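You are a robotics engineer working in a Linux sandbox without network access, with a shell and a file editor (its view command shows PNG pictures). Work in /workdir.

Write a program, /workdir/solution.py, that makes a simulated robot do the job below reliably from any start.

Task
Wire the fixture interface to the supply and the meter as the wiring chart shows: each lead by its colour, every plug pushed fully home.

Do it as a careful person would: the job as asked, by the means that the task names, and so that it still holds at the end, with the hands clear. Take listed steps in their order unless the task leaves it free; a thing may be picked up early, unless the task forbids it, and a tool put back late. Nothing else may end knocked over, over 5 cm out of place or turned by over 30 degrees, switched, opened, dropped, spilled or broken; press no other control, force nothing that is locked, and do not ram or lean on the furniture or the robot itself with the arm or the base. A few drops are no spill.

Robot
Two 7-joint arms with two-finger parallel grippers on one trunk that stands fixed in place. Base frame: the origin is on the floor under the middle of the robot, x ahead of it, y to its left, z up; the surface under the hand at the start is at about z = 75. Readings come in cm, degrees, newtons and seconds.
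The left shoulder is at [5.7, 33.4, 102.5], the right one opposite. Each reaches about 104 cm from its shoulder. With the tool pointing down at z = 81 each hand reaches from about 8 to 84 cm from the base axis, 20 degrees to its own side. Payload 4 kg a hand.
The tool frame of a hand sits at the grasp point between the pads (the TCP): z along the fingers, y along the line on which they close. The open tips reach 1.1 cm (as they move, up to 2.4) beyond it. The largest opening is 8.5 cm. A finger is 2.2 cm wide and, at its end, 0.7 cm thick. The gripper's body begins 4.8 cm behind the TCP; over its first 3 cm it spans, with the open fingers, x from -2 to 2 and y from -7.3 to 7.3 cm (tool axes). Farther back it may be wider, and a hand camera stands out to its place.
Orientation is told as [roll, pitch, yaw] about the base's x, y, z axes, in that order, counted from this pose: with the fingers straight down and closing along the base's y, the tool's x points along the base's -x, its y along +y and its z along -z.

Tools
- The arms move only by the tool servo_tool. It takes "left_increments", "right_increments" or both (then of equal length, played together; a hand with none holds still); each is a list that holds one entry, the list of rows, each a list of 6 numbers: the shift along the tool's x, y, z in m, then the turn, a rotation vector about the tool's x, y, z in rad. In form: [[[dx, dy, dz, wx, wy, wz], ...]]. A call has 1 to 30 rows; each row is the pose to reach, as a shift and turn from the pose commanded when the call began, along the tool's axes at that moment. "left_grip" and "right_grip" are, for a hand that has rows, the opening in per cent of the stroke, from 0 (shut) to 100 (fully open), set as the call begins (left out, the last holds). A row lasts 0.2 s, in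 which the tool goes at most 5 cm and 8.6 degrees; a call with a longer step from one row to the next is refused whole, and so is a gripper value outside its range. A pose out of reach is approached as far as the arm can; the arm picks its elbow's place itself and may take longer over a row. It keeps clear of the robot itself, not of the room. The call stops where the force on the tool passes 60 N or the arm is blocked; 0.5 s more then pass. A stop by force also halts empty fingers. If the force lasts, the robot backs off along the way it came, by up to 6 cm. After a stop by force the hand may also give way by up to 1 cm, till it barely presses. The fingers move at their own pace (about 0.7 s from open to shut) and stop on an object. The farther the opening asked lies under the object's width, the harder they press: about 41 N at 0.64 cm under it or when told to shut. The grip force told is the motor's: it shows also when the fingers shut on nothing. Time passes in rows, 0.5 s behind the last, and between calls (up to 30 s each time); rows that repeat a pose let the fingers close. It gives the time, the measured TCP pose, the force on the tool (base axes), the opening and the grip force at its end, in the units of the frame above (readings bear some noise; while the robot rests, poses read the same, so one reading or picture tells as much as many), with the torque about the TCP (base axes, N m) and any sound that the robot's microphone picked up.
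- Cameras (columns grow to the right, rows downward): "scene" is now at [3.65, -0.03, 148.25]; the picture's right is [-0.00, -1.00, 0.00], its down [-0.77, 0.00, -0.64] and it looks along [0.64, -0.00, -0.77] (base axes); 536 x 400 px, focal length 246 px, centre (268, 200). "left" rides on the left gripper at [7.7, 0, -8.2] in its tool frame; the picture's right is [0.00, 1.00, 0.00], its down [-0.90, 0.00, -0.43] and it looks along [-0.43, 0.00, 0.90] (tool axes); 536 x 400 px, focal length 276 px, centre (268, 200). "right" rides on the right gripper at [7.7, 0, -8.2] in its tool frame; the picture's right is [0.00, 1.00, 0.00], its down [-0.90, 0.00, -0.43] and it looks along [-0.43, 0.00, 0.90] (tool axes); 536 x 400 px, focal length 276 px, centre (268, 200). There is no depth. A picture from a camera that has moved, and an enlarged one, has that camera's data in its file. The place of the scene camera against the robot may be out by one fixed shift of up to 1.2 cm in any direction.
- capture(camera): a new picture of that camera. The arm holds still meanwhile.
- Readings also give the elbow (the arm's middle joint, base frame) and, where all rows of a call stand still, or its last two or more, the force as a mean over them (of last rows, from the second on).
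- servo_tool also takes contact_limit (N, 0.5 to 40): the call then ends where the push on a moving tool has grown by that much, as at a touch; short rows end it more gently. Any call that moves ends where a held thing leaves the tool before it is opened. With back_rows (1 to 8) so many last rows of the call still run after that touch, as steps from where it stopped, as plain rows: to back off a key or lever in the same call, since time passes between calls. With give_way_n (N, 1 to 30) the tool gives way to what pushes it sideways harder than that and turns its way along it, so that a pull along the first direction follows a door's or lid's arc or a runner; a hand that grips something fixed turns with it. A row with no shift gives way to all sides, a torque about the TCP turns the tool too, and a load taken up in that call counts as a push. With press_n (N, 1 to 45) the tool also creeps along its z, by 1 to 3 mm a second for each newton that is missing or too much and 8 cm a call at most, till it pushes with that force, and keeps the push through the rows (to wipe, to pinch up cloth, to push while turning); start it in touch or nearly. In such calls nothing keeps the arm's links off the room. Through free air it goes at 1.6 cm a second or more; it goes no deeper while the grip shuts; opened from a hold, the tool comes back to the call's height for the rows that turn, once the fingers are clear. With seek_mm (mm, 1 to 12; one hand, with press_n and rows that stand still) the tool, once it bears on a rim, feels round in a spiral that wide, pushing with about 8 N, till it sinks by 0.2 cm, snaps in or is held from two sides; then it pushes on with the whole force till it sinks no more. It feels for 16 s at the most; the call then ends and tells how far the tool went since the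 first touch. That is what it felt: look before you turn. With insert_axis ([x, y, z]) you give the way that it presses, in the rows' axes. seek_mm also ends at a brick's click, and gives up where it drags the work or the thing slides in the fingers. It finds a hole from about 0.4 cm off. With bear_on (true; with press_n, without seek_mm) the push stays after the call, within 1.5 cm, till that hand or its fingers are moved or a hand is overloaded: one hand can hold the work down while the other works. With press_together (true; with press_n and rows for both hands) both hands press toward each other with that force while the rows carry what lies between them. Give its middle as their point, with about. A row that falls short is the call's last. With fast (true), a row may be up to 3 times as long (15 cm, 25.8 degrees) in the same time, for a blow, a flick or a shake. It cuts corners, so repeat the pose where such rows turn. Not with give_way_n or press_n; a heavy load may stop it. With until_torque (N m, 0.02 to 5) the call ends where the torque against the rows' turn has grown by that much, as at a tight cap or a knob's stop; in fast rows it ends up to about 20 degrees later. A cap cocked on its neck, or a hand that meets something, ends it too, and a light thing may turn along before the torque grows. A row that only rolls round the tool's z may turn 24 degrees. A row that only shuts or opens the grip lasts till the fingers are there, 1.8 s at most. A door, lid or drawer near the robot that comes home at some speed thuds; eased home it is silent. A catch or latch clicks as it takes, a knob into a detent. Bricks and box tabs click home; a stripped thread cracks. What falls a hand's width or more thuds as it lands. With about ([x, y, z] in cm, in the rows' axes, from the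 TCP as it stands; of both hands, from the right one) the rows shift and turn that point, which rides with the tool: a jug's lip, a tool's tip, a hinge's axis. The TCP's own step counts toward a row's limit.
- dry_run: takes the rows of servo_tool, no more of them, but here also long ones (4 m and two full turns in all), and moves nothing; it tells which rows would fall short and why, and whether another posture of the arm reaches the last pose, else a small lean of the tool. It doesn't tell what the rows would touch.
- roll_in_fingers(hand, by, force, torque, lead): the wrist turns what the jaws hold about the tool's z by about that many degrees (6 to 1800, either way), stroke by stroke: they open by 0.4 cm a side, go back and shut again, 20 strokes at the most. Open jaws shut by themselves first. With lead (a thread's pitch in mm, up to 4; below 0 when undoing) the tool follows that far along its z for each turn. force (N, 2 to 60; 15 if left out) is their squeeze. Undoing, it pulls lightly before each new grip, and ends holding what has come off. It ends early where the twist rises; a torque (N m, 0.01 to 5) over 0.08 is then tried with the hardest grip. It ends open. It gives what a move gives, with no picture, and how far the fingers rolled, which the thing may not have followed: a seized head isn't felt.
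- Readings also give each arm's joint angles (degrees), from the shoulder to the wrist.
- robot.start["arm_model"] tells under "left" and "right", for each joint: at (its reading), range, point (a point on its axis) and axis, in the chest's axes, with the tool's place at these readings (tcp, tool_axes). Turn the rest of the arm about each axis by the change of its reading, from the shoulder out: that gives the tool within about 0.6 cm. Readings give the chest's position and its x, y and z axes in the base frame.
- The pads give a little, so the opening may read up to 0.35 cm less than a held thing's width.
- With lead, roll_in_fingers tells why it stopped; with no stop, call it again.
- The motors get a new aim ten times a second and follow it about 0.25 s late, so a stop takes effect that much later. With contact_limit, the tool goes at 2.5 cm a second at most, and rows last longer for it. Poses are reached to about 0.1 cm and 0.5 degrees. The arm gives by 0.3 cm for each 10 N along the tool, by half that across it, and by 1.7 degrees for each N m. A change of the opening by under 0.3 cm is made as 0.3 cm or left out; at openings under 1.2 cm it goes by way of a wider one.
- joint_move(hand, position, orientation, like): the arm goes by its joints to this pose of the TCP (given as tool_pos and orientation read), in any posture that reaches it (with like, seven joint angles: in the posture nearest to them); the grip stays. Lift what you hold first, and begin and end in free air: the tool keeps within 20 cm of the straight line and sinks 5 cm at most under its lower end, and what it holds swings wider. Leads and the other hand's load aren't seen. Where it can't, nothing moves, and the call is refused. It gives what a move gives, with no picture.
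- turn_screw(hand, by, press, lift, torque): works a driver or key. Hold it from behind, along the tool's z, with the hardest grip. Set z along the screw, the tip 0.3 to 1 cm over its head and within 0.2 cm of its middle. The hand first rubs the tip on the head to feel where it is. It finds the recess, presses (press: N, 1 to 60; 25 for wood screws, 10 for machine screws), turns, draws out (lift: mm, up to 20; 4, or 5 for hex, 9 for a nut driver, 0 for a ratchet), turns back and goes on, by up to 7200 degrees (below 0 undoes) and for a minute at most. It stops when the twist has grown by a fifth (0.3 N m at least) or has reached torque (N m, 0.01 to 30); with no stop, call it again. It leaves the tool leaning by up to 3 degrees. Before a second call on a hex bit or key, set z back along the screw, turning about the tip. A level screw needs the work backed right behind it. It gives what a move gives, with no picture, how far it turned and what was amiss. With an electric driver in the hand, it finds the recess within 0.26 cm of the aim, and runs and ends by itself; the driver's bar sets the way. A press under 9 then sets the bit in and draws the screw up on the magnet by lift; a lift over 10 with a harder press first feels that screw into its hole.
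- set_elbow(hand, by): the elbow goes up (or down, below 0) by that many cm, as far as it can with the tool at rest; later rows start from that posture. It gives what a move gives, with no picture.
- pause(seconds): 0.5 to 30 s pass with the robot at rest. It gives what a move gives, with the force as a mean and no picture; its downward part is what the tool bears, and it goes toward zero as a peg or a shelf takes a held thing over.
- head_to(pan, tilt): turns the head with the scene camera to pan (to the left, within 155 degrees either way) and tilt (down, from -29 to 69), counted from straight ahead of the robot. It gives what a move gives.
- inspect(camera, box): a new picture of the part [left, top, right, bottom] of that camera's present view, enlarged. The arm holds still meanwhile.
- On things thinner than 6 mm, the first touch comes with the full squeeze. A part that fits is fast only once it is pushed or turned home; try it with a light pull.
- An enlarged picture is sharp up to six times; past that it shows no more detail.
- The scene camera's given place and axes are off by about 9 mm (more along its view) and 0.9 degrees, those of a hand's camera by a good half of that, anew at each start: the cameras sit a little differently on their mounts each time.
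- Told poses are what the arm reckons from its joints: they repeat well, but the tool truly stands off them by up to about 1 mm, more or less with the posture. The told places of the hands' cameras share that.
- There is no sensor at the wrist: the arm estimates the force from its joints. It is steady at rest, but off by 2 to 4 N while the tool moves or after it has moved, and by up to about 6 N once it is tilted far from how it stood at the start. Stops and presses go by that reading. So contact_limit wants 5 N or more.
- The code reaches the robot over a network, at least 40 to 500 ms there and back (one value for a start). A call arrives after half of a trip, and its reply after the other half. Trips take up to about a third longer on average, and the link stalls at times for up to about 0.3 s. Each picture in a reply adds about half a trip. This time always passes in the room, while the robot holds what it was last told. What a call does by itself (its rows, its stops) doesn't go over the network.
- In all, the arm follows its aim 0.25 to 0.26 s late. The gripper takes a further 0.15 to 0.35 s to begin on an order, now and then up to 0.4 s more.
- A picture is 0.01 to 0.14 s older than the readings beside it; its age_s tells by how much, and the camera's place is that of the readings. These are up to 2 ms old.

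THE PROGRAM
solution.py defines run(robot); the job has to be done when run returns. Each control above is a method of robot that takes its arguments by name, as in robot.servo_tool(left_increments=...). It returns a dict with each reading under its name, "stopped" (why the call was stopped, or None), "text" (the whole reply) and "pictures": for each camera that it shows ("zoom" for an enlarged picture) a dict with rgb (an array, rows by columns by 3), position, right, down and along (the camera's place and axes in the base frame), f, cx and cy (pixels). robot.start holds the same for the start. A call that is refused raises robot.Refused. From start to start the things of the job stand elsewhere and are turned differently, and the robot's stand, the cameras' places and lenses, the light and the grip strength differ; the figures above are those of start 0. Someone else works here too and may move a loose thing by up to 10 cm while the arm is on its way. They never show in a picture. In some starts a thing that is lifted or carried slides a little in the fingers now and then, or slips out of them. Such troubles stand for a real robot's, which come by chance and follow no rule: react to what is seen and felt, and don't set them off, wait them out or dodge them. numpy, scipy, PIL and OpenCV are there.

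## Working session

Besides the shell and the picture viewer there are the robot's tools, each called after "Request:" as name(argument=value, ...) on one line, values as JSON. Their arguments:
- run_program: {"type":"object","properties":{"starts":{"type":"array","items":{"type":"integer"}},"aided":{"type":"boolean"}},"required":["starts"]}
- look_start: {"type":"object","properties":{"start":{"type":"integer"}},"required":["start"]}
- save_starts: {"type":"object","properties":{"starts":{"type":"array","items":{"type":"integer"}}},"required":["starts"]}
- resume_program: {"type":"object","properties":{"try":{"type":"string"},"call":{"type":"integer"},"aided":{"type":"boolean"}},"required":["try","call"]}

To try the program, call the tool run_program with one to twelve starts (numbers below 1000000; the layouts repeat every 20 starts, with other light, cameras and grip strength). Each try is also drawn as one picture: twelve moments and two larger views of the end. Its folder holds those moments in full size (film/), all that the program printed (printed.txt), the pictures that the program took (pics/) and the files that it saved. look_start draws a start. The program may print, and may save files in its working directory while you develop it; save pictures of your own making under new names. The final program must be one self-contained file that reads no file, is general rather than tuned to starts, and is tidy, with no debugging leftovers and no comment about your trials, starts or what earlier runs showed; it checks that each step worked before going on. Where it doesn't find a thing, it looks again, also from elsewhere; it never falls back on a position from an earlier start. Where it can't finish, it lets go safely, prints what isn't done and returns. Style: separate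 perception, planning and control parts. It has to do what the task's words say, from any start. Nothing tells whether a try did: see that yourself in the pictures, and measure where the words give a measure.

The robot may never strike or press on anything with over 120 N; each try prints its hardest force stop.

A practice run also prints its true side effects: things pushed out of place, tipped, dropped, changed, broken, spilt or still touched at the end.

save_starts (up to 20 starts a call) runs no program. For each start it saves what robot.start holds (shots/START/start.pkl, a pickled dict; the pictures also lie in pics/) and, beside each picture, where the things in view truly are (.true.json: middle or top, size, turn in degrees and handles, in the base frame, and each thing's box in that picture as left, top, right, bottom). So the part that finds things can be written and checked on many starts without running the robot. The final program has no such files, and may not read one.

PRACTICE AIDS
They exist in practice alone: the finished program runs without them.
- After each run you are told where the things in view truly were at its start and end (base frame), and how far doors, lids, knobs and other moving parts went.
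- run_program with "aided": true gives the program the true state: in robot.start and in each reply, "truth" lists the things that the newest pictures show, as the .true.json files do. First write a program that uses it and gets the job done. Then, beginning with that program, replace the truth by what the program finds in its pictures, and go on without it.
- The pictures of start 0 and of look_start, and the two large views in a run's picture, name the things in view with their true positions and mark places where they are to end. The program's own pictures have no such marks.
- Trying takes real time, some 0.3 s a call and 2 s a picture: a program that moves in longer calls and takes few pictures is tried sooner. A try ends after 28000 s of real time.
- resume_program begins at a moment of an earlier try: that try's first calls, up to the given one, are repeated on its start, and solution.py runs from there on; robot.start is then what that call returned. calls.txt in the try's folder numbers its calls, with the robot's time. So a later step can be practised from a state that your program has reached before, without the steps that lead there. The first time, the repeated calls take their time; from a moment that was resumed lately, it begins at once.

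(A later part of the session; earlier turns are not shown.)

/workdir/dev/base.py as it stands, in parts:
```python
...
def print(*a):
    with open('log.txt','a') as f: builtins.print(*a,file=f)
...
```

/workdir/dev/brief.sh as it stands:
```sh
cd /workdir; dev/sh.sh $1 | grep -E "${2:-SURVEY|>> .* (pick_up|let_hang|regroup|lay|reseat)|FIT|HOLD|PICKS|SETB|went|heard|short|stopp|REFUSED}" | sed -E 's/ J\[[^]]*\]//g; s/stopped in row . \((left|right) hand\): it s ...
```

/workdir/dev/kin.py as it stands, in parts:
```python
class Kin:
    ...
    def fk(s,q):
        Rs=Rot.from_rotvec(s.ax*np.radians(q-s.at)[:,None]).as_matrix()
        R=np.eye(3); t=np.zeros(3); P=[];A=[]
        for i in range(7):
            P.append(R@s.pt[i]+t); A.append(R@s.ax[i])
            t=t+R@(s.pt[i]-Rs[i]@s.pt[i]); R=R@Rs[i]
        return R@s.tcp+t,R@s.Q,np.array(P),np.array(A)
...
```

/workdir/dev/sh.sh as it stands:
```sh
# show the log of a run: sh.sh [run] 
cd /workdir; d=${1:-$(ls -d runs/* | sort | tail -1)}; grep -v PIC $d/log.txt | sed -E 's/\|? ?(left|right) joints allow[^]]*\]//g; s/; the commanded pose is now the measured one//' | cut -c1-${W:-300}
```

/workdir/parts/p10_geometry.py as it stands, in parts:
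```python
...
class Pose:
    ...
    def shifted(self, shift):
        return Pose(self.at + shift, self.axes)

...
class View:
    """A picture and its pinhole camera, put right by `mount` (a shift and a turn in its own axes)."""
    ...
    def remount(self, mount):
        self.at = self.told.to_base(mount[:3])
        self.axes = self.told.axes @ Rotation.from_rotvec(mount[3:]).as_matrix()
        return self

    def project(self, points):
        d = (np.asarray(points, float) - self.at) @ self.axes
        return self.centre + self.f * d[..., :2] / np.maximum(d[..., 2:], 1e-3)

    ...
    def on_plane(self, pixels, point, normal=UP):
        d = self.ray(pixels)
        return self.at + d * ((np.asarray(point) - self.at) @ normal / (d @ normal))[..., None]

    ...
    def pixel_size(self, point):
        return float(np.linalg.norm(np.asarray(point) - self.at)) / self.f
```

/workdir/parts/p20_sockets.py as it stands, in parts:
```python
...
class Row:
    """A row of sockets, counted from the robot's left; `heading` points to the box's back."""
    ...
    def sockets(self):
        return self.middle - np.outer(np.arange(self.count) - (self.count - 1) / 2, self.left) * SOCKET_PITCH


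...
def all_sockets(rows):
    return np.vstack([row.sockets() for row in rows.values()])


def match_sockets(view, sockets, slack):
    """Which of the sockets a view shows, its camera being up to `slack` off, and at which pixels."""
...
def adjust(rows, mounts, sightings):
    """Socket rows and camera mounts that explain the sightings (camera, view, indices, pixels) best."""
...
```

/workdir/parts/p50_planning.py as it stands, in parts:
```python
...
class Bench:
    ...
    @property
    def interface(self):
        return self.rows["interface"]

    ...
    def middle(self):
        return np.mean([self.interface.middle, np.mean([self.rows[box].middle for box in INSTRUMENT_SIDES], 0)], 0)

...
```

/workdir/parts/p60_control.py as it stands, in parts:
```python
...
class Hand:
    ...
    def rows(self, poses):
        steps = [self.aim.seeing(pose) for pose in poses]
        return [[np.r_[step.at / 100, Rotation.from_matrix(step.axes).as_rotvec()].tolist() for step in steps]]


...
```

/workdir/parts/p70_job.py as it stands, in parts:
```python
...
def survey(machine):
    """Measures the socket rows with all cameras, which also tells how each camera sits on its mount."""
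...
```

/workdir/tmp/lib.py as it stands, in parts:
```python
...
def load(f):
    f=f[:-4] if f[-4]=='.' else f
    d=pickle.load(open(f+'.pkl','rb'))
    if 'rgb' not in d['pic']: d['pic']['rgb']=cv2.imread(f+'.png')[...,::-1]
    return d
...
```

View /workdir/tmp/a.png

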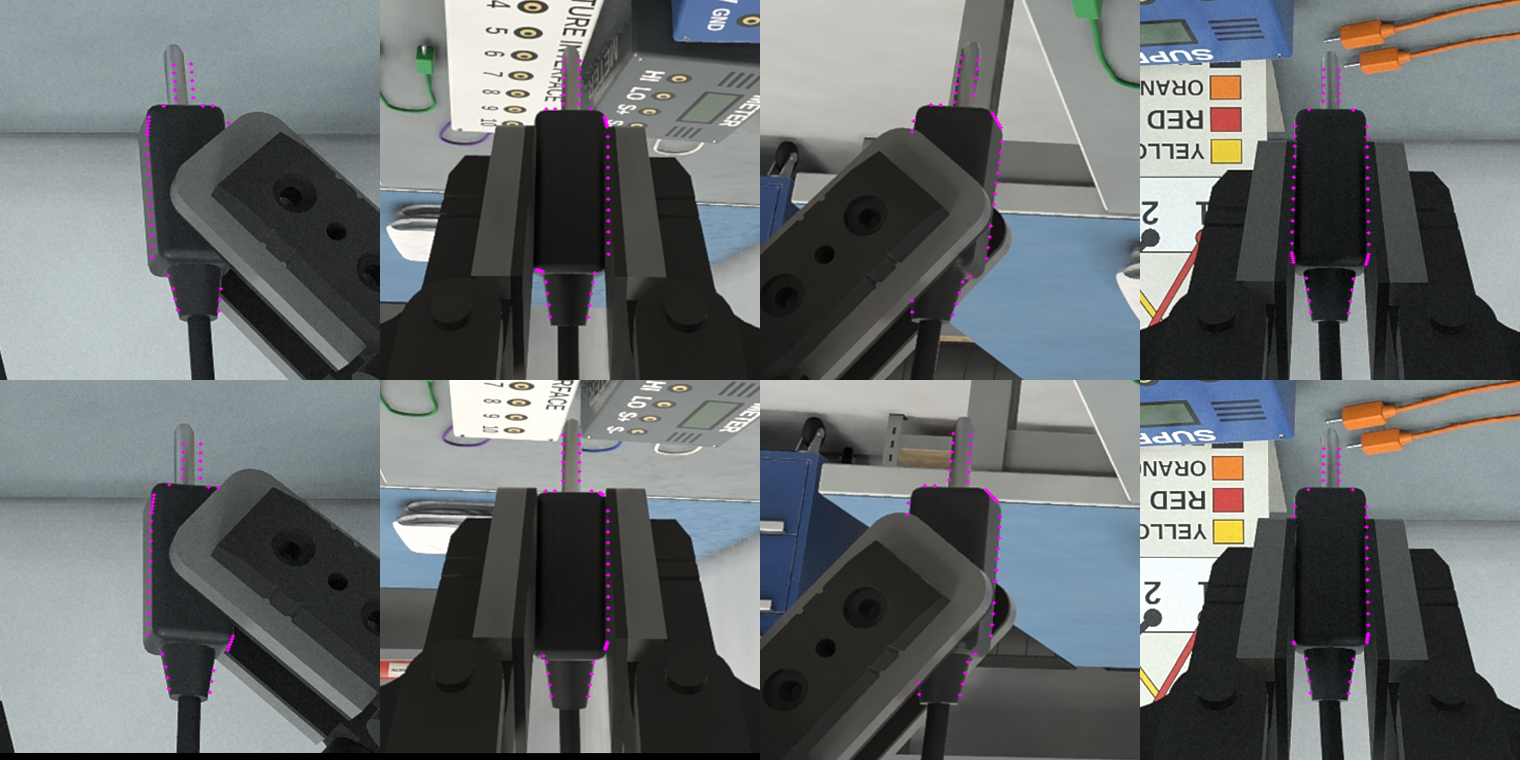

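```bash
cd /workdir && dev/brief.sh runs/020_start2 'find_held|HOLD|SETB|went|>> .*(let_hang|catch)' | sed -n '14,60p' | cut -c1-190; for s in 3 4; do python - <<E
import pickle,glob
f=sorted(glob.glob('runs/020_start$s/*measure*.pkl'))[0]; r=pickle.load(open(f,'rb'))['read']; print(r['left_gripper_force'],r['right_gripper_force'])
E
done
```

```text
 HOLD right [-0.12 -0.02 2.28] slant 38.3 w 1.28 ready True left [-0.56 -0.04 2.21] slant 52.4 w 1.28 ready False
>> black let_hang left
>> black catch left
 HOLD right [-0.12 -0.02 2.28] slant 38.3 w 1.28 ready True left [-0.02 -0.03 2.09] slant 25.5 w 1.32 ready False
 FIT find_held black q0.80 [59.22 22.4 94.98] tilt 3.5 az 97 err [ 0.21 0.01 -0.01] tilt 2 cpu 0.1
 FIT find_held black q0.84 [52.13 15.6 95.18] tilt 0.4 az -179 err [ 0.13 0. -0.01] tilt 1 cpu 0.1
 HOLD right [-0.13 0.01 2.25] slant 38.0 w 1.28 ready True left [-0.06 -0.02 2.28] slant 29.0 w 1.32 ready True
105 servo t 208.8 r154 P24 R [58.14,5.94,82.84] [0.0,-40.0,-0.8] F[-0.2,0.5,0.4] w1.28 | went: [-0.07, 0.01, -1.04] | heard: snap | sank
106 servo t 219.0 r166 P24 L [71.73,0.95,83.87] [0.0,-31.5,-84.2] F[1.8,0.0,0.0] w1.28 | went: [0.1, 0.55, -0.69] | sank
107 servo t 225.8 r174 P30 L [71.66,1.04,83.81] [2.2,-34.0,-86.8] F[1.5,-0.6,0.0] w1.28 | went: [-0.09, 0.08, -0.07] | sank
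SETBACK push_home the plug didn't snap home
SETBACK plug_in the plug didn't snap home
 FIT find_held black q0.79 [59.15 22.52 95.22] tilt 1.4 az 96 err [0.15 0.01 0.03] tilt 5 cpu 0.1
 FIT find_held black q0.91 [52.09 15.52 95.15] tilt 1.2 az 179 err [ 0.18 0.02 -0.04] tilt 2 cpu 0.1
 HOLD right [-0.1 0.03 2.2 ] slant 38.9 w 1.28 ready True left [-0.14 -0. 2.22] slant 27.6 w 1.28 ready True
119 servo t 247.4 r196 P24 R [58.14,5.92,82.77] [0.4,-40.7,-0.6] F[0.5,0.2,0.8] w1.28 | went: [-0.08, 0.01, -1.03] | heard: snap | sank
120 servo t 257.5 r208 P24 L [71.46,0.9,83.73] [0.1,-29.7,-84.9] F[-0.3,-1.2,0.6] w1.28 | went: [-0.18, 0.46, -0.78] | sank
121 servo t 264.6 r217 P30 L [71.4,0.96,83.66] [1.7,-32.3,-86.8] F[1.6,-2.1,1.7] w1.28 | went: [-0.06, 0.06, -0.07] | sank
SETBACK push_home the plug didn't snap home
SETBACK plug_in the plug didn't snap home
 FIT find_held black q0.78 [59.17 22.59 95.18] tilt 0.5 az 96 err [ 0.17 -0.01 -0.01] tilt 2 cpu 0.1
 FIT find_held black q0.86 [52.18 15.49 95.16] tilt 0.8 az -180 err [ 0.18 -0.01 -0.03] tilt 1 cpu 0.1
 HOLD right [-0.12 0. 2.2 ] slant 39.6 w 1.28 ready True left [-0.13 0.01 2.17] slant 27.3 w 1.28 ready True
133 servo t 286.9 r242 P24 R [58.11,5.95,82.75] [0.0,-41.5,-0.5] F[1.0,-0.6,1.5] w1.28 | went: [-0.08, 0.02, -1.06] | heard: snap | sank
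134 servo t 299.5 r258 P24 L [71.29,1.1,83.79] [-0.7,-29.2,-85.2] F[0.8,-0.3,0.4] w1.28 | went: [-0.41, 0.69, -0.66] | sank
135 servo t 306.4 r267 P30 L [71.22,1.28,83.7] [1.3,-32.0,-88.0] F[1.1,-0.8,-0.1] w1.28 | went: [-0.09, 0.15, -0.08] | sank
SETBACK push_home the plug didn't snap home
SETBACK plug_in the plug didn't snap home
 FIT find_held black q0.78 [59.11 22.42 95.28] tilt 4.3 az 97 err [ 0.21 -0. -0.01] tilt 7 cpu 0.1
 FIT find_held black q0.82 [52.2 15.49 95.2 ] tilt 3.1 az -180 err [ 0.21 -0.01 0.01] tilt 1 cpu 0.1
 HOLD right [-0.13 0.04 2.21] slant 36.3 w 1.28 ready True left [-0.26 0. 2.11] slant 23.1 w 1.28 ready False
>> black let_hang left
SETBACK let_hang a move was stopped: stopped in row 15 (right hand): the arm was blocked (hand on the other arm)
 FIT find_held black q0.82 [59.21 22.71 95.33] tilt 1.8 az 98 err [0.11 0. 0.04] tilt 4 cpu 0.1
 FIT find_held black q0.87 [52.07 15.79 95.22] tilt 1.8 az -179 err [ 0.17 -0.01 -0.07] tilt 3 cpu 0.1
 HOLD right [-0.11 0. 2.17] slant 38.0 w 1.28 ready True left [-0.26 -0.03 2.1 ] slant 22.9 w 1.28 ready False
>> black let_hang left
SETBACK let_hang a move was stopped: stopped in row 16 (right hand): the arm was blocked (hand on the other arm)
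 FIT find_held black q0.85 [59.14 22.69 95.39] tilt 1.9 az 98 err [ 0.14 -0.02 -0. ] tilt 4 cpu 0.1
 FIT find_held black q0.83 [52. 15.75 95.2 ] tilt 6.4 az 179 err [0.13 0.05 0.01] tilt 7 cpu 0.1
 HOLD right [ 0.02 -0. 2.24] slant 31.4 w 1.32 ready True left [-0.25 -0.02 2.1 ] slant 22.8 w 1.28 ready False
>> black let_hang left
SETBACK let_hang a move was stopped: stopped in row 16 (right hand): the arm was blocked (hand on the other arm)
 FIT find_held black q0.81 [59.15 22.45 94.88] tilt 1.1 az 96 err [ 0.15 -0.05 -0.01] tilt 3 cpu 0.1
 FIT find_held black q0.78 [52.16 15.67 94.86] tilt 3.0 az -179 err [ 0.24 -0.03 -0.03] tilt 1 cpu 0.1
 HOLD right [-0.03 -0.01 2.35] slant 34.9 w 1.28 ready True left [-0.22 -0.01 2.21] slant 24.6 w 1.28 ready False
>> black let_hang left
35.0 34.9
32.7 32.5
```

```bash
cd /workdir && W=260 dev/sh.sh runs/020_start2 | grep -B7 -A1 -m1 'hand on the other' ; echo; W=260 dev/sh.sh runs/020_start3 | grep -B14 -A1 -m1 'hand on the other'
```

```text
138 servo t 314.1 r275  L [58.95,23.61,97.03] [0.4,-27.4,-83.1] F[0.8,-0.9,1.2] w1.28 J[15,35,34,83,-47,76,-66] R [50.64,15.49,100.44] [0.2,-39.9,-0.4] F[0.5,-2.5,0.8] w1.28 J[71,37,16,75,31,51,102] 
   FIT find_held black q0.78 [59.11 22.42 95.28] tilt 4.3 az 97 err [ 0.21 -0.   -0.01] tilt 7 cpu 0.1
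141 servo t 316.4 r278  L [58.93,23.63,100.57] [0.2,-25.1,-82.9] F[0.2,-0.6,-0.3] w1.28 J[16,33,35,78,-44,80,-71] R [50.69,15.45,96.82] [0.2,-39.4,-0.3] F[1.1,-1.2,-0.2] w1.28 J[71,39,16,78,32,47,99] 
   FIT find_held black q0.82 [52.2  15.49 95.2 ] tilt 3.1 az -180 err [ 0.21 -0.01  0.01] tilt 1 cpu 0.1
   HOLD right [-0.13  0.04  2.21] slant 36.3 w 1.28 ready True left [-0.26  0.    2.11] slant 23.1 w 1.28 ready False
>> black let_hang left
144 servo t 321.1 r283  L [56.61,21.33,92.12] [-0.9,-28.2,-93.2] F[2.7,-1.8,-2.7] w1.28 J[14,39,29,85,-47,75,-56] R [55.24,18.51,101.72] [-19.0,-61.6,64.0] F[0.0,-3.6,0.1] w1.28 J[91,51,74,106,50,-40,103]  | stops so far: 1 | stopped in row 15 (right hand): th
SETBACK let_hang a move was stopped: stopped in row 15 (right hand): the arm was blocked (hand on the other arm)
>> black regroup

   FIT fit_plug purple q0.93 [ 50.91 -32.34  86.51] tilt 6.8 az 34  cpu 0.0
496 servo t 796.7 r580  L [49.94,-31.36,88.03] [0.1,-39.8,-45.0] F[0.8,1.2,0.6] w3.89 J[38,59,-46,72,83,41,113]
>> purple grip left 
497 servo t 798.5 r581 {'left_grip': 0.0} L [49.94,-31.35,88.04] [0.1,-39.8,-45.0] F[0.8,1.2,0.5] w1.33 J[37,59,-46,72,83,41,113]
   HOLD left [-0.08 -0.02  2.06] slant 44.3 w 1.33 ready True right [-0.54  0.05  2.51] slant 29.1 w 1.29 ready True
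498 servo t 800.2 r582  L [49.93,-31.28,93.03] [0.1,-39.9,-45.0] F[0.9,-2.0,-2.5] w1.33 J[37,56,-49,69,77,45,119]
>> purple measure_holds
499 servo t 803.4 r585  L [46.87,-23.47,100.1] [0.3,-44.4,-0.4] F[0.9,0.2,1.0] w1.33 J[55,50,-36,62,73,78,81] R [55.42,-32.2,97.07] [0.1,-29.0,89.6] F[0.9,-1.2,-0.1] w1.29 J[-19,33,-5,82,-26,74,-66] 
   FIT find_held purple q0.96 [ 55.38 -30.46  95.09] tilt 2.6 az -92  cpu 0.1
502 servo t 805.3 r588  L [46.91,-23.45,96.45] [0.3,-44.4,-0.4] F[1.5,-1.1,2.2] w1.33 J[54,52,-36,65,76,76,77] R [55.43,-32.19,100.84] [-0.1,-26.3,89.4] F[-0.7,-2.2,-2.5] w1.29 J[-17,30,-4,78,-24,78,-70] 
   FIT find_held purple q0.92 [ 48.59 -23.46  95.05] tilt 7.8 az 178  cpu 0.1
   HOLD left [-0.22 -0.    2.18] slant 52.1 w 1.33 ready False right [-0.56  0.05  2.58] slant 26.4 w 1.29 ready False
>> purple let_hang right
505 servo t 810.1 r593  L [52.96,-31.73,99.77] [-0.4,-78.3,-45.1] F[0.8,1.1,0.5] w1.33 J[40,52,-30,94,155,49,37] R [52.99,-34.43,90.8] [1.4,-30.4,92.6] F[0.5,-3.3,-2.2] w1.29 J[-22,38,-5,87,-26,69,-56]  | stops so far: 1 | stopped in row 17 (left hand): the ar
SETBACK let_hang a move was stopped: stopped in row 17 (left hand): the arm was blocked (hand on the other arm)
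>> purple regroup
```

```bash
cd /workdir && python - <<'E'
exec(open('/workdir/tmp/lib.py').read())
run='runs/020_start2'
mounts,rr=pickle.load(open(run+'/survey.pk','rb')); rows={k:Row(m,h,c) for k,m,h,c in rr}; S=all_sockets(rows)
ims=[]
for f in sorted(glob.glob(run+'/0[0-3]*__*.pkl')):
    d=load(f); v=View(d['pic'],mounts[d['camera']])
    i,p=match_sockets(v,S,1.0)
    if len(i): 
        e=v.on_plane(p,S[0])-S[i]; print(os.path.basename(f),len(i),'rms',np.sqrt((e**2).sum(1).mean()).round(3),'supply',e[(i>=10)&(i<14),:2].mean(0) if ((i>=10)&(i<14)).any() else '')
print(rows['supply'].sockets())
E
grep -n 'turned\|supply' runs/020_start2/calls.txt | head -3; python - <<'E'
import pickle,glob
for f in sorted(glob.glob('/workdir/runs/020_start2/*.pkl'))[::6][:14]:
    d=pickle.load(open(f,'rb')); 
    for t in d['truth'] or []:
        if 'patch' not in t['name']: print(f[-30:],t['name'],t.get('centre'),t.get('turn'))
E
```

```text
004__scene.pkl 18 rms 0.017 supply [-0.    0.02]
005__scene.pkl 18 rms 0.016 supply [-0.    0.02]
007__left.pkl 18 rms 0.035 supply [-0.02 -0.01]
009__left.pkl 14 rms 0.173 supply 
011__left.pkl 18 rms 0.141 supply [0.13 0.04]
013__left.pkl 14 rms 0.048 supply [-0.05 -0.04]
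015__left.pkl 12 rms 0.238 supply [ 0.1  -0.12]
019__right.pkl 17 rms 0.048 supply [-0.04  0.  ]
021__right.pkl 18 rms 0.047 supply [0.02 0.02]
023__right.pkl 18 rms 0.012 supply [-0.01 -0.  ]
025__right.pkl 14 rms 0.02 supply [-0.01  0.01]
027__right.pkl 16 rms 0.028 supply [0.01 0.02]
[[70.52  9.4  79.82]
 [70.92  6.03 79.82]
 [71.33  2.65 79.82]
 [71.73 -0.72 79.82]]
```

```bash
cd /workdir && cat > tmp/t2.py <<'E'
exec(open('/workdir/tmp/lib.py').read())
run=sys.argv[1]
mounts,rr=pickle.load(open(run+'/survey.pk','rb')); rows={k:Row(m,h,c) for k,m,h,c in rr}; S=all_sockets(rows)
sight=[]
for f in sorted(glob.glob(run+'/0[0-3]*__*.pkl')):
    d=load(f); v=View(d['pic'],mounts[d['camera']])
    i,p=match_sockets(v,S,1.0)
    if len(i): 
        e=v.on_plane(p,S[0])-S[i]; print(os.path.basename(f),len(i),'mean',e.mean(0)[:2],'sd',e.std(0)[:2],'age',d['pic'].get('age_s'),'f %.1f'%v.f); sight.append((d['camera'],v,i,p))
r2,m2,miss=adjust(rows,mounts,sight[1:]); print(miss,[(k,x[:3],np.degrees(x[3:])) for k,x in m2.items()],[(r.middle,round(r.heading,2)) for r in r2.values()])
for c,v,i,p in sight[1:]:
    v.remount(m2[c]); S2=all_sockets(r2); e=v.on_plane(p,S2[0])-S2[i]; print(c,e.mean(0)[:2],e.std(0)[:2])
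E
python tmp/t2.py runs/020_start2; W=200 dev/sh.sh runs/020_start2 | head -9
```

```text
004__scene.pkl 18 mean [-0.  0.] sd [0.01 0.01] age 0.022 f 796.8
005__scene.pkl 18 mean [-0.  0.] sd [0.01 0.01] age 0.048 f 1158.4
007__left.pkl 18 mean [ 0.02 -0.02] sd [0.02 0.01] age 0.02 f 275.8
009__left.pkl 14 mean [-0.13  0.08] sd [0.04 0.07] age 0.031 f 275.8
011__left.pkl 18 mean [ 0.12 -0.04] sd [0.03 0.06] age 0.048 f 275.8
013__left.pkl 14 mean [-0.02 -0.03] sd [0.02 0.03] age 0.027 f 275.8
015__left.pkl 12 mean [ 0.1  -0.18] sd [0.04 0.12] age 0.044 f 275.8
019__right.pkl 17 mean [-0.04  0.01] sd [0.01 0.01] age 0.042 f 275.8
021__right.pkl 18 mean [-0.02  0.02] sd [0.04 0.02] age 0.03 f 275.8
023__right.pkl 18 mean [-0.01 -0.  ] sd [0. 0.] age 0.056 f 275.8
025__right.pkl 14 mean [-0.01 -0.01] sd [0.01 0.01] age 0.046 f 275.8
027__right.pkl 16 mean [0.   0.02] sd [0.01 0.01] age 0.049 f 275.8
0.017799960776563508 [('scene', array([-0.36,  0.31,  1.32]), array([ 0.12,  1.25, -0.31])), ('left', array([-0.02, -0.56, -0.77]), array([ 0.03,  0.19, -0.31])), ('right', array([-0.08, -0.01, -0.53]), array([ 0.06, -0.47, -0.23]))] [(array([59.57, -6.  , 79.82]), np.float64(-0.19)), (array([71.12,  4.34, 79.82]), np.float64(6.82)), (array([ 69.49, -14.98,  79.82]), np.float64(-4.63))]
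scene [-0.  0.] [0.01 0.01]
left [ 0.02 -0.02] [0.02 0.01]
left [-0.13  0.08] [0.05 0.07]
left [ 0.12 -0.04] [0.04 0.06]
left [-0.02 -0.02] [0.02 0.03]
left [ 0.1  -0.18] [0.04 0.11]
right [-0.04  0.01] [0.01 0.01]
right [-0.02  0.02] [0.04 0.02]
right [-0.01 -0.  ] [0. 0.]
right [-0.01 -0.01] [0.01 0.01]
right [0.   0.02] [0.01 0.01]
1 servo t 2.6 r0  L [43.99,38.0,110.01] [-0.1,-0.1,49.7] F[0.0,-0.9,0.7] w8.52 J[-17,10,-12,85,2,84,135] R [44.05,-38.03,110.02] [0.2,0.1,-49.8] F[0.5,0.7,-0.4] w8.52 J[-36,12,-35,84,7,84,130] 
2 head_ t 3.9 r2 {'pan': 0, 'tilt': 50} 
6 servo t 8.8 r5  L [59.74,-3.95,97.2] [0.1,4.9,19.8] F[0.7,1.3,0.7] w8.52 J[28,59,-21,26,14,99,122]
8 servo t 11.4 r6  L [52.71,-3.61,93.27] [-0.4,-28.0,15.1] F[1.7,-0.8,-0.6] w8.52 J[46,36,-7,84,38,54,91]
10 servo t 15.9 r8  L [63.86,3.35,96.88] [0.1,30.2,95.0] F[0.4,1.6,0.6] w8.52 J[5,44,-18,65,-17,61,74]
12 servo t 20.7 r10  L [63.01,-0.15,97.39] [0.0,18.0,-150.0] F[-1.2,0.3,-0.7] w8.52 J[51,48,35,52,-10,74,-56]
14 servo t 24.3 r11  L [63.94,8.98,95.22] [-0.1,-15.2,-90.0] F[1.7,-1.3,1.3] w8.52 J[29,46,33,59,-39,79,-88]
16 servo t 28.0 r13  L [44.02,38.0,109.99] [0.0,0.0,-90.2] F[0.6,0.7,-0.1] w8.52 J[28,11,44,87,-7,85,-73]
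17 servo t 34.0 r15  L [44.02,38.0,109.99] [0.0,0.2,89.9] F[0.1,0.8,0.1] w8.52 J[9,9,21,86,-3,84,101]
```

```bash
cd /workdir && cat > tmp/t3.py <<'E'
exec(open('/workdir/tmp/lib.py').read())
for run in sys.argv[1:]:
  mounts,rr=pickle.load(open(run+'/survey.pk','rb')); rows={k:Row(m,h,c) for k,m,h,c in rr}; S=all_sockets(rows)
  print(run)
  for f in sorted(glob.glob(run+'/0[0-3]*__[lr]*.pkl')):
    d=load(f); v=View(d['pic'],mounts[d['camera']])
    i,p=match_sockets(v,S,1.0)
    if len(i)<8: continue
    fit=least_squares(lambda x:(v.remount(x).project(S[i])-p).ravel(),mounts[d['camera']],x_scale=[1,1,1,.02,.02,.02])
    print(' ',os.path.basename(f),len(i),fit.x[:3],np.degrees(fit.x[3:]),'rms px %.2f'%np.sqrt((fit.fun**2).mean()))
E
python tmp/t3.py runs/020_start2 runs/020_start3 runs/020_start4 runs/019_start0
```

```text
runs/020_start2
  007__left.pkl 18 [-0.1  -0.63 -0.78] [-0.08  0.37 -0.22] rms px 0.03
  009__left.pkl 14 [ 0.03 -0.54 -0.84] [-0.1  -0.02 -0.26] rms px 0.03
  011__left.pkl 18 [ 0.05 -0.63 -0.62] [-0.14  0.28 -0.22] rms px 0.05
  013__left.pkl 14 [ 0.12 -0.41 -0.89] [ 0.37 -0.1  -0.36] rms px 0.08
  015__left.pkl 12 [ 0.01 -0.41 -0.75] [ 0.54 -0.04 -0.4 ] rms px 0.05
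  019__right.pkl 17 [-0.05  0.02 -0.55] [ 0.03 -0.51 -0.28] rms px 0.02
  021__right.pkl 18 [-0.03 -0.03 -0.55] [-0.03 -0.59 -0.35] rms px 0.03
  023__right.pkl 18 [-0.09 -0.03 -0.54] [ 0.01 -0.45 -0.23] rms px 0.04
  025__right.pkl 14 [-0.19 -0.04 -0.56] [ 0.   -0.29 -0.2 ] rms px 0.06
  027__right.pkl 16 [-0.06 -0.02 -0.52] [ 0.06 -0.52 -0.28] rms px 0.06
runs/020_start3
  007__left.pkl 17 [ 0.39 -0.45 -0.38] [-0.28 -0.55  0.02] rms px 0.05
  009__left.pkl 16 [ 0.4  -0.32 -0.39] [-0.08 -0.58 -0.1 ] rms px 0.07
  011__left.pkl 17 [ 0.39 -0.18 -0.37] [ 0.18 -0.44  0.17] rms px 0.12
  013__left.pkl 13 [ 0.23 -0.19 -0.36] [ 0.04 -0.05  0.22] rms px 0.11
  015__left.pkl 15 [ 0.37 -0.26 -0.44] [-0.1  -0.42  0.07] rms px 0.09
  019__right.pkl 18 [ 0.53 -0.17  0.37] [-0.15  0.3   0.44] rms px 0.08
  021__right.pkl 16 [ 0.62 -0.13  0.34] [-0.08  0.17  0.34] rms px 0.07
  023__right.pkl 17 [ 0.24 -0.07  0.35] [0.07 0.78 0.45] rms px 0.08
  025__right.pkl 15 [0.45 0.2  0.35] [0.56 0.24 0.48] rms px 0.10
  027__right.pkl 12 [0.57 0.06 0.41] [0.32 0.07 0.38] rms px 0.09
runs/020_start4
  007__left.pkl 18 [-0.08 -0.03 -0.18] [0.27 0.05 0.06] rms px 0.02
  009__left.pkl 17 [-0.11 -0.01 -0.17] [0.3  0.14 0.1 ] rms px 0.02
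  011__left.pkl 18 [-0.02  0.02 -0.18] [ 0.35 -0.05  0.07] rms px 0.03
  013__left.pkl 15 [-0.09  0.02 -0.19] [0.34 0.12 0.09] rms px 0.04
  015__left.pkl 17 [-0.09 -0.   -0.21] [0.32 0.11 0.1 ] rms px 0.04
  019__right.pkl 17 [-0.22 -0.23 -0.9 ] [-0.55  0.27  0.16] rms px 0.04
  021__right.pkl 10 [-0.12  0.5  -0.82] [ 1.08  0.06 -0.15] rms px 0.04
  023__right.pkl 18 [-0.22 -0.23 -0.89] [-0.52  0.24  0.16] rms px 0.05
  025__right.pkl 13 [-0.3  -0.17 -0.93] [-0.47  0.4   0.2 ] rms px 0.07
runs/019_start0
  007__left.pkl 18 [ 0.3   0.32 -0.81] [ 0.36  0.04 -0.16] rms px 0.04
  009__left.pkl 15 [ 0.36  0.35 -0.8 ] [ 0.4  -0.04 -0.3 ] rms px 0.02
  011__left.pkl 18 [ 0.23  0.4  -0.82] [ 0.46  0.2  -0.12] rms px 0.06
  013__left.pkl 14 [ 0.19  0.34 -0.81] [ 0.33  0.28 -0.13] rms px 0.06
  015__left.pkl 12 [ 0.35  0.34 -0.85] [ 0.27 -0.07 -0.25] rms px 0.06
  019__right.pkl 18 [-0.17 -0.31  1.45] [0.07 0.26 0.37] rms px 0.04
  021__right.pkl 16 [-0.16 -0.33  1.46] [0.08 0.17 0.27] rms px 0.04
  023__right.pkl 17 [-0.31 -0.3   1.48] [0.09 0.51 0.39] rms px 0.05
  025__right.pkl 14 [-0.29 -0.26  1.45] [0.18 0.4  0.41] rms px 0.06
  027__right.pkl 12 [-0.21 -0.27  1.46] [0.15 0.27 0.41] rms px 0.07
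```

```bash
cd /workdir && cat dev/kin.py | head -40; python - <<'E'
import pickle,numpy as np
np.set_printoptions(suppress=True,precision=3)
s=pickle.load(open('shots/2/start.pkl','rb')); m=s['arm_model']; print(m.keys()); print(m['left'].keys() if isinstance(m['left'],dict) else m['left']); print(m['left'])
print([k for k in s.keys()])
E
```

```text
class Kin:
    def __init__(s,start,h):
        m=start['arm_model'][h]; c=np.array(start['chest position']); A=np.array(start['chest axes']).T
        s.at=np.array(m['at']); s.rng=np.array(m['range']); s.pt=np.array(m['point'])@A.T+c; s.ax=np.array(m['axis'])@A.T
        s.ax/=np.linalg.norm(s.ax,axis=1)[:,None]
        s.tcp=A@np.array(m['tcp'])+c; s.Q=Rot.from_matrix(A@np.array(m['tool_axes']).T).as_matrix()
    def fk(s,q):
        Rs=Rot.from_rotvec(s.ax*np.radians(q-s.at)[:,None]).as_matrix()
        R=np.eye(3); t=np.zeros(3); P=[];A=[]
        for i in range(7):
            P.append(R@s.pt[i]+t); A.append(R@s.ax[i])
            t=t+R@(s.pt[i]-Rs[i]@s.pt[i]); R=R@Rs[i]
        return R@s.tcp+t,R@s.Q,np.array(P),np.array(A)
    def ik(s,p,Q,q0,it=80):
        q=np.array(q0,float)
        for _ in range(it):
            p1,Q1,P,A=s.fk(q)
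            e=np.r_[(p-p1)/30,Rot.from_matrix(Q@Q1.T).as_rotvec()]
            if np.linalg.norm(e)<1e-3: break
            J=np.vstack([np.cross(A,p1-P).T/30,A.T])
            d=J.T@np.linalg.solve(J@J.T+1e-3*np.eye(6),e)
            q=np.clip(q+np.degrees(d)*min(1,0.3/np.abs(d).max()),s.rng[:,0],s.rng[:,1])
        return q,np.linalg.norm(e)
dict_keys(['left', 'right'])
dict_keys(['at', 'range', 'point', 'axis', 'slides', 'tcp', 'tool_axes'])
{'at': [7.09, 18.82, -29.6, 77.95, 8.9, 85.43, 143.98], 'range': [[-175.0, 175.0], [-126.0, 126.0], [-175.0, 175.0], [2.0, 145.0], [-175.0, 175.0], [-117.0, 117.0], [-175.0, 175.0]], 'point': [[6.0, 33.0, -12.84], [6.07, 33.53, 0.0], [12.88, 33.33, 19.91], [19.25, 31.98, 39.93], [35.69, 19.23, 38.43], [44.21, 13.0, 37.62], [44.19, 12.88, 20.88]], 'axis': [[0.0, 0.0, -1.0], [0.1234, 0.9924, 0.0], [0.3201, -0.0398, 0.9465], [0.5713, 0.8051, -0.1594], [0.806, -0.587, -0.0766], [0.5884, 0.8086, -0.0052], [-0.0006, -0.006, -1.0]], 'slides': [False, False, False, False, False, False, False], 'tcp': [44.18, 12.8, 6.67], 'tool_axes': [[-1.0, 0.0005, 0.0006], [0.0005, 1.0, -0.006], [-0.0006, -0.006, -1.0]]}
['stopped', 'text', 'time', 'left_tool_pos', 'left_orientation', 'left_force', 'left_torque', 'left_width', 'left_gripper_force', 'left_joint angles', 'left_elbow', 'right_tool_pos', 'right_orientation', 'right_force', 'right_torque', 'right_width', 'right_gripper_force', 'right_joint angles', 'right_elbow', 'chest position', 'chest axes', 'head pan, tilt', 'pictures', 'arm_model']
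```

```bash
cd /workdir && cat > tmp/t4.py <<'E'
exec(open('/workdir/tmp/lib.py').read()); Rot=Rotation; exec(open('/workdir/dev/kin.py').read())
for run in sys.argv[1:]:
  n=int(run.split('start')[1])%20; st=pickle.load(open(f'shots/{n}/start.pkl','rb')); K={h:Kin(st,h) for h in('left','right')}
  mounts,rr=pickle.load(open(run+'/survey.pk','rb')); rows={k:Row(m,h,c) for k,m,h,c in rr}; S=all_sockets(rows)
  V=[]
  for f in sorted(glob.glob(run+'/0[0-3]*__*.pkl'))[1:]:
    d=load(f); c=d['camera']; v=View(d['pic'],mounts[c]); i,p=match_sockets(v,S,1.0)
    if len(i)<8: continue
    tw=None
    if c!='scene':
        t,Q,P,A=K[c].fk(np.array(d['read'][c+'_joint angles'])); tw=(P,A)
    V.append((c,v,i,p,v.told,tw))
  cams=['scene','left','right']
  def solve(model,sig):
    m={'none':0,'joint':14,'trans':3*len(V),'joint+len':28}[model]
    def res(x):
        R={b:Row(np.r_[x[3*k:3*k+2],x[9]],x[3*k+2],r.count) for k,(b,r) in enumerate(rows.items())}; S=all_sockets(R); out=[]
        for k,(c,v,i,p,told,tw) in enumerate(V):
            v.told=told
            if c!='scene' and model.startswith('joint'):
                dq=np.radians(x[28:42].reshape(2,7)[cams.index(c)-1]); P,A=tw
                sh=dq@np.cross(A,told.at-P)
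                if model=='joint+len': sh=sh+x[42:].reshape(2,7)[cams.index(c)-1]@A
                v.told=Pose(told.at+sh,Rotation.from_rotvec(dq@A).as_matrix()@told.axes)
            if c!='scene' and model=='trans': v.told=told.shifted(x[28+3*k:31+3*k])
            v.remount(x[10+6*cams.index(c):][:6]); out.append(((v.project(S[i])-p)*v.pixel_size(S[0])).ravel())
        return np.concatenate(out)
    x0=np.r_[np.concatenate([[*r.middle[:2],r.heading] for r in rows.values()]),rows['interface'].middle[2],np.concatenate([mounts[c] for c in cams]),np.zeros(m)]
    sp=np.r_[np.tile([.6,.6,.6,.012,.012,.012],3),np.full(m,sig)]
    fit=least_squares(lambda x:np.r_[res(x)/0.01,x[10:]/sp],x0,x_scale=np.r_[np.ones(10),sp],loss='soft_l1')
    print(' ',model,'rms %.4f'%np.sqrt((res(fit.x)**2).mean()),fit.x[:10],*(('\n    ',fit.x[28:]) if model.startswith('joint') else ()))
  print(run)
  for model,sig in (('none',1),('trans',.1),('joint',.1),('joint+len',.1)): solve(model,sig)
E
python tmp/t4.py runs/020_start2 runs/020_start3 runs/020_start4 runs/019_start0
```

```text
runs/020_start2
  none rms 0.0515 [ 59.56  -6.    -0.15  71.11   4.34   6.87  69.49 -14.98  -4.6   79.82]
  trans rms 0.0121 [ 59.58  -6.02   0.03  71.09   4.37   7.08  69.53 -14.97  -4.41  79.81]
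  joint rms 0.0082 [ 59.46  -5.97   0.14  70.96   4.44   7.18  69.44 -14.9   -4.3   79.88] 
     [ 0.32 -0.01  0.18  0.09  0.24  0.09  0.    0.09 -0.02 -0.    0.    0.03  0.05 -0.  ]
  joint+len rms 0.0063 [ 59.68  -6.     0.07  71.2    4.4    7.11  69.65 -14.94  -4.38  79.87] 
     [ 0.23 -0.06  0.17  0.1   0.23  0.08  0.01 -0.04 -0.04 -0.02  0.01  0.06  0.05  0.01 -0.01 -0.05  0.12  0.    0.09  0.04 -0.    0.01  0.01 -0.16  0.02 -0.07  0.    0.01]
runs/020_start3
  none rms 0.0422 [ 54.43  -5.92  -0.28  65.29   5.06  -0.61  66.48 -15.22  -0.6   79.77]
  trans rms 0.0089 [ 54.46  -5.97   0.19  65.19   5.07  -0.18  66.54 -15.15  -0.22  79.77]
  joint rms 0.0111 [ 54.5   -6.08  -0.08  65.28   4.91  -0.42  66.55 -15.32  -0.41  79.8 ] 
     [ 0.11 -0.08 -0.02 -0.01 -0.02 -0.08 -0.01 -0.03  0.02  0.06 -0.05  0.04 -0.   -0.03]
  joint+len rms 0.0071 [ 54.53  -6.05  -0.05  65.3    4.95  -0.38  66.58 -15.28  -0.41  79.81] 
     [ 0.05 -0.08 -0.06 -0.01 -0.09 -0.06 -0.    0.01  0.08  0.1  -0.06  0.03 -0.02 -0.01  0.03  0.01  0.04  0.01 -0.01  0.06 -0.    0.03 -0.08 -0.09  0.12  0.   -0.01 -0.01]
runs/020_start4
  none rms 0.0104 [ 49.5   -1.     0.14  61.47   8.03   0.15  59.12 -12.45   0.39  79.82]
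  trans rms 0.0052 [ 49.5   -1.     0.08  61.48   8.02   0.08  59.1  -12.45   0.32  79.81]
  joint rms 0.0063 [ 49.48  -1.03  -0.    61.47   7.96   0.01  59.07 -12.5    0.24  79.82] 
     [ 0.06 -0.02  0.02  0.   -0.01 -0.02  0.   -0.01  0.05  0.   -0.01 -0.01  0.03 -0.  ]
  joint+len rms 0.0048 [ 49.58  -1.11  -0.07  61.58   7.87  -0.06  59.15 -12.59   0.17  79.79] 
     [ 0.06 -0.   -0.01 -0.03 -0.03  0.01  0.   -0.11  0.03  0.04 -0.01  0.01  0.04 -0.   -0.01 -0.    0.08  0.02  0.08  0.02 -0.01 -0.01  0.04  0.   -0.02 -0.04  0.01  0.01]
runs/019_start0
  none rms 0.0204 [59.48  4.03 -0.28 71.53 12.98 -0.28 70.75 -6.67  5.14 79.81]
  trans rms 0.0066 [59.49  4.    0.14 71.47 13.02  0.11 70.83 -6.62  5.56 79.8 ]
  joint rms 0.0084 [59.46  3.89 -0.03 71.46 12.88 -0.05 70.77 -6.76  5.41 79.85] 
     [ 0.08 -0.03 -0.02 -0.01 -0.04  0.03 -0.   -0.04  0.02  0.05  0.01 -0.01  0.03  0.  ]
  joint+len rms 0.0061 [59.37  3.98  0.03 71.36 12.98  0.02 70.69 -6.66  5.48 79.85] 
     [ 0.03 -0.03 -0.06  0.   -0.05  0.02 -0.    0.09  0.04  0.06 -0.01  0.01  0.04 -0.    0.04 -0.01 -0.06  0.07 -0.07 -0.   -0.01  0.02 -0.04  0.04  0.01 -0.    0.04 -0.02]
```

```bash
cd /workdir && dev/brief.sh runs/020_start3 'HOLD|SETB|went|PICKS|>> .*(let_hang|pick_up)' | sed -E 's/ ready True//g; s/array//g; s/ F\[[^]]*\]//' | cut -c1-170 | head -64; dev/sh.sh runs/020_start3 | grep -B12 -m1 "SETBACK catch" | cut -c1-200
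```

```text
>> black pick_up
 HOLD left [-0.47 -0.01 2.42] slant 38.0 w 1.29
 HOLD right [-0.03 0.04 2.06] slant 37.1 w 1.33 left [-0.47 -0.01 2.42] slant 38.0 w 1.33
 HOLD right [0.29 0.03 2. ] slant 39.0 w 1.33 left [-0.44 -0. 2.47] slant 38.9 w 1.33
75 servo t 123.2 r72 P24 R [53.34,5.81,82.84] [0.3,-39.7,-1.0] w1.33 | went: [-0.12, -0.12, -1.35] | heard: snap | sank
76 servo t 126.9 r77 P24 L [65.25,1.96,82.72] [0.1,-42.1,-90.9] w1.29 | went: [0.01, 0.13, -1.04] | heard: snap | sank
>> orange pick_up
 HOLD left [-0.53 0.05 2.43] slant 38.2 w 1.33
 HOLD right [-0.05 -0.02 2.08] slant 37.6 w 1.33 left [-0.53 0.05 2.43] slant 38.2 w 1.33
 HOLD right [0.08 0.04 2.13] slant 37.7 w 1.29 left [-0.49 0.02 2.52] slant 40.4 w 1.33
127 servo t 201.4 r126 P24 R [53.09,-4.37,82.85] [-0.6,-40.8,-0.4] w1.29 | went: [-0.23, 0.05, -1.02] | heard: snap | sank
128 servo t 205.4 r130 P24 L [65.3,5.41,82.7] [0.2,-43.3,-91.5] w1.29 | went: [0.04, 0.15, -1.07] | heard: snap | sank
>> red pick_up
 HOLD left [-0.48 0.02 2.44] slant 38.1 w 1.33
SETBACK catch the hanging plug isn't where it was seen
 HOLD right [-0.05 0.03 2.09] slant 38.0 w 1.33 left [-0.48 0.02 2.44] slant 38.1 w 1.33
 HOLD right [0.12 0. 2.1 ] slant 37.4 w 1.33 left [-0.46 -0. 2.47] slant 38.9 w 1.33
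179 servo t 294.5 r192 P24 R [53.12,9.16,82.79] [0.8,-38.7,-0.8] w1.29 | went: [-0.31, -0.21, -1.41] | heard: snap | sank
180 servo t 298.5 r196 P24 L [65.34,8.74,82.74] [-0.3,-41.7,-91.1] w1.29 | went: [0.02, 0.15, -1.04] | heard: snap | sank
>> yellow pick_up
 HOLD left [-0.41 0.02 2.36] slant 37.9 w 1.29
 HOLD right [-0.07 0.03 2.09] slant 37.7 w 1.33 left [-0.41 0.02 2.36] slant 37.9 w 1.33
 HOLD right [0.08 0.01 2.19] slant 37.1 w 1.33 left [-0.35 0.03 2.42] slant 38.5 w 1.33
228 servo t 372.8 r252 P24 R [53.01,2.4,82.83] [-0.2,-41.8,-0.4] w1.29 | went: [-0.26, -0.17, -1.49] | heard: snap | sank
229 servo t 376.7 r257 P24 L [65.34,12.07,82.79] [-0.7,-41.1,-90.7] w1.29 | went: [-0.03, 0.1, -1.34] | heard: snap | sank
>> blue pick_up
 HOLD right [-0.39 -0.04 2.34] slant 37.9 w 1.29
 HOLD left [-0.08 -0.05 2.15] slant 37.4 w 1.33 right [-0.39 -0.04 2.34] slant 37.9 w 1.33
 HOLD left [-0.03 0.02 2.16] slant 37.2 w 1.33 right [-0.55 0.06 2.33] slant 37.9 w 1.33
276 servo t 455.9 r312 P24 L [52.98,-14.48,82.87] [0.3,-38.6,-0.3] w1.33 | went: [-0.08, 0.0, -0.97] | heard: snap | sank
277 servo t 459.9 r317 P24 R [66.57,-12.08,82.6] [0.3,-40.3,89.6] w1.29 | went: [0.03, -0.11, -1.03] | heard: snap | sank
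>> green pick_up
 HOLD right [-0.45 -0.03 2.33] slant 38.1 w 1.29
 HOLD left [-0.02 -0.05 2.07] slant 38.9 w 1.33 right [-0.45 -0.03 2.33] slant 38.1 w 1.29
 HOLD left [0.01 0.04 2.07] slant 39.5 w 1.33 right [-0.52 0.05 2.32] slant 38.1 w 1.33
322 servo t 535.8 r370 P24 L [52.9,-7.69,82.82] [0.1,-41.0,0.3] w1.29 | went: [-0.23, 0.04, -1.37] | heard: snap | sank
323 servo t 539.8 r376 P24 R [66.55,-15.45,82.61] [0.2,-40.4,90.1] w1.29 | went: [0.04, -0.14, -1.05] | heard: snap | sank
>> white pick_up
 HOLD right [-0.42 -0.02 2.36] slant 38.1 w 1.33
 HOLD left [-0.04 -0.05 2.07] slant 38.8 w 1.33 right [-0.42 -0.02 2.36] slant 38.1 w 1.33
 HOLD left [-0.03 0.03 2.03] slant 37.4 w 1.29 right [-0.57 0.05 2.41] slant 39.7 w 1.33
373 servo t 615.4 r431 P24 L [52.98,-21.3,82.84] [0.4,-38.9,0.1] w1.29 | went: [-0.08, -0.03, -1.01] | heard: snap | sank
374 servo t 619.3 r437 P24 R [66.52,-18.99,82.58] [-0.1,-42.4,90.0] w1.29 | went: [0.02, -0.16, -1.05] | heard: snap | sank
>> purple pick_up
 HOLD right [-0.45 -0.05 2.37] slant 37.8 w 1.33
 HOLD left [-0.07 -0. 2.08] slant 41.6 w 1.33 right [-0.45 -0.05 2.37] slant 37.8 w 1.33
 HOLD left [-0.2 -0.01 2.21] slant 51.4 w 1.33 ready False right [-0.57 0.1 2.34] slant 37.7 w 1.33
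>> purple let_hang left
 HOLD left [-0.07 -0.05 2.09] slant 48.8 w 1.33 ready False right [-0.57 0.1 2.34] slant 37.7 w 1.29
 HOLD left [-0.06 -0. 2.09] slant 50.9 w 1.33 ready False right [-0.57 0.05 2.39] slant 37.9 w 1.33
>> purple let_hang left
 HOLD left [-0.11 -0.05 2.07] slant 48.7 w 1.33 ready False right [-0.57 0.05 2.39] slant 37.9 w 1.29
 HOLD left [-0.3 -0. 2.06] slant 51.0 w 1.33 ready False right [-0.56 0.06 2.41] slant 33.9 w 1.29
>> purple let_hang left
 HOLD left [-0.08 -0.08 2.01] slant 49.1 w 1.33 ready False right [-0.56 0.06 2.41] slant 33.9 w 1.29
 HOLD left [-0.17 0.02 2.02] slant 52.2 w 1.29 ready False right [-0.6 0.07 2.43] slant 31.2 w 1.29
>> purple let_hang left
 HOLD left [-0.17 -0.06 2.06] slant 46.7 w 1.33 right [-0.6 0.07 2.43] slant 31.2 w 1.29
 HOLD left [-0.24 0. 1.79] slant 51.0 w 1.33 ready False right [-0.54 0.05 2.51] slant 29.1 w 1.29
>> purple let_hang left
 HOLD left [-0.08 -0.02 2.06] slant 44.3 w 1.33 right [-0.54 0.05 2.51] slant 29.1 w 1.29
 HOLD left [-0.22 -0. 2.18] slant 52.1 w 1.33 ready False right [-0.56 0.05 2.58] slant 26.4 w 1.29 ready False
>> purple let_hang right
SETBACK let_hang a move was stopped: stopped in row 17 (left hand): the arm was blocked (hand on the other arm)
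148 servo t 244.5 r151  L [55.71,23.19,110.73] [-0.5,0.0,-130.1] F[-0.3,-2.2,-1.2] w1.33 J[40,35,61,60,-30,100,-39]
>> red catch right
>> red watch_hanging right
149 servo t 247.5 r153 {'right_grip': 45.9} R [37.6,6.74,102.61] [-0.1,-25.0,39.9] F[0.6,-1.0,-1.8] w3.89 J[85,14,37,102,-5,41,172]
150 servo t 249.3 r155 {'right_grip': 45.9} R [43.74,11.87,99.64] [0.0,-25.0,39.8] F[-1.0,0.1,-2.3] w3.89 J[64,24,16,91,-3,40,171]
   FIT find_hanging red q0.99 [51.24 20.13 85.96] tilt 4.1 az 29 err [ 0.03  1.35 -0.23] tilt 2 cpu 0.1
152 pause t 250.6 r156 {'seconds': 0.5} 
   FIT find_hanging red q0.97 [51.49 20.44 85.7 ] tilt 3.7 az 28 err [ 0.28  1.05 -0.49] tilt 3 cpu 0.1
154 servo t 252.7 r158  R [44.23,16.26,87.24] [0.1,-40.0,30.0] F[-0.8,-1.7,-2.0] w3.89 J[83,40,32,106,7,3,138]
   FIT fit_plug red q0.52 [51.64 20.58 85.53] tilt 3.9 az 27 err [-0.18  1.29 -0.66] tilt 3 cpu 0.0
   FIT fit_plug red q0.47 [50.99 19.97 86.29] tilt 4.4 az 30 err [-0.81  0.69  0.1 ] tilt 3 cpu 0.0
   FIT fit_plug red q0.51 [51.64 20.58 85.52] tilt 3.9 az 27 err [-0.17  1.29 -0.67] tilt 3 cpu 0.0
SETBACK catch the hanging plug isn't where it was seen
```

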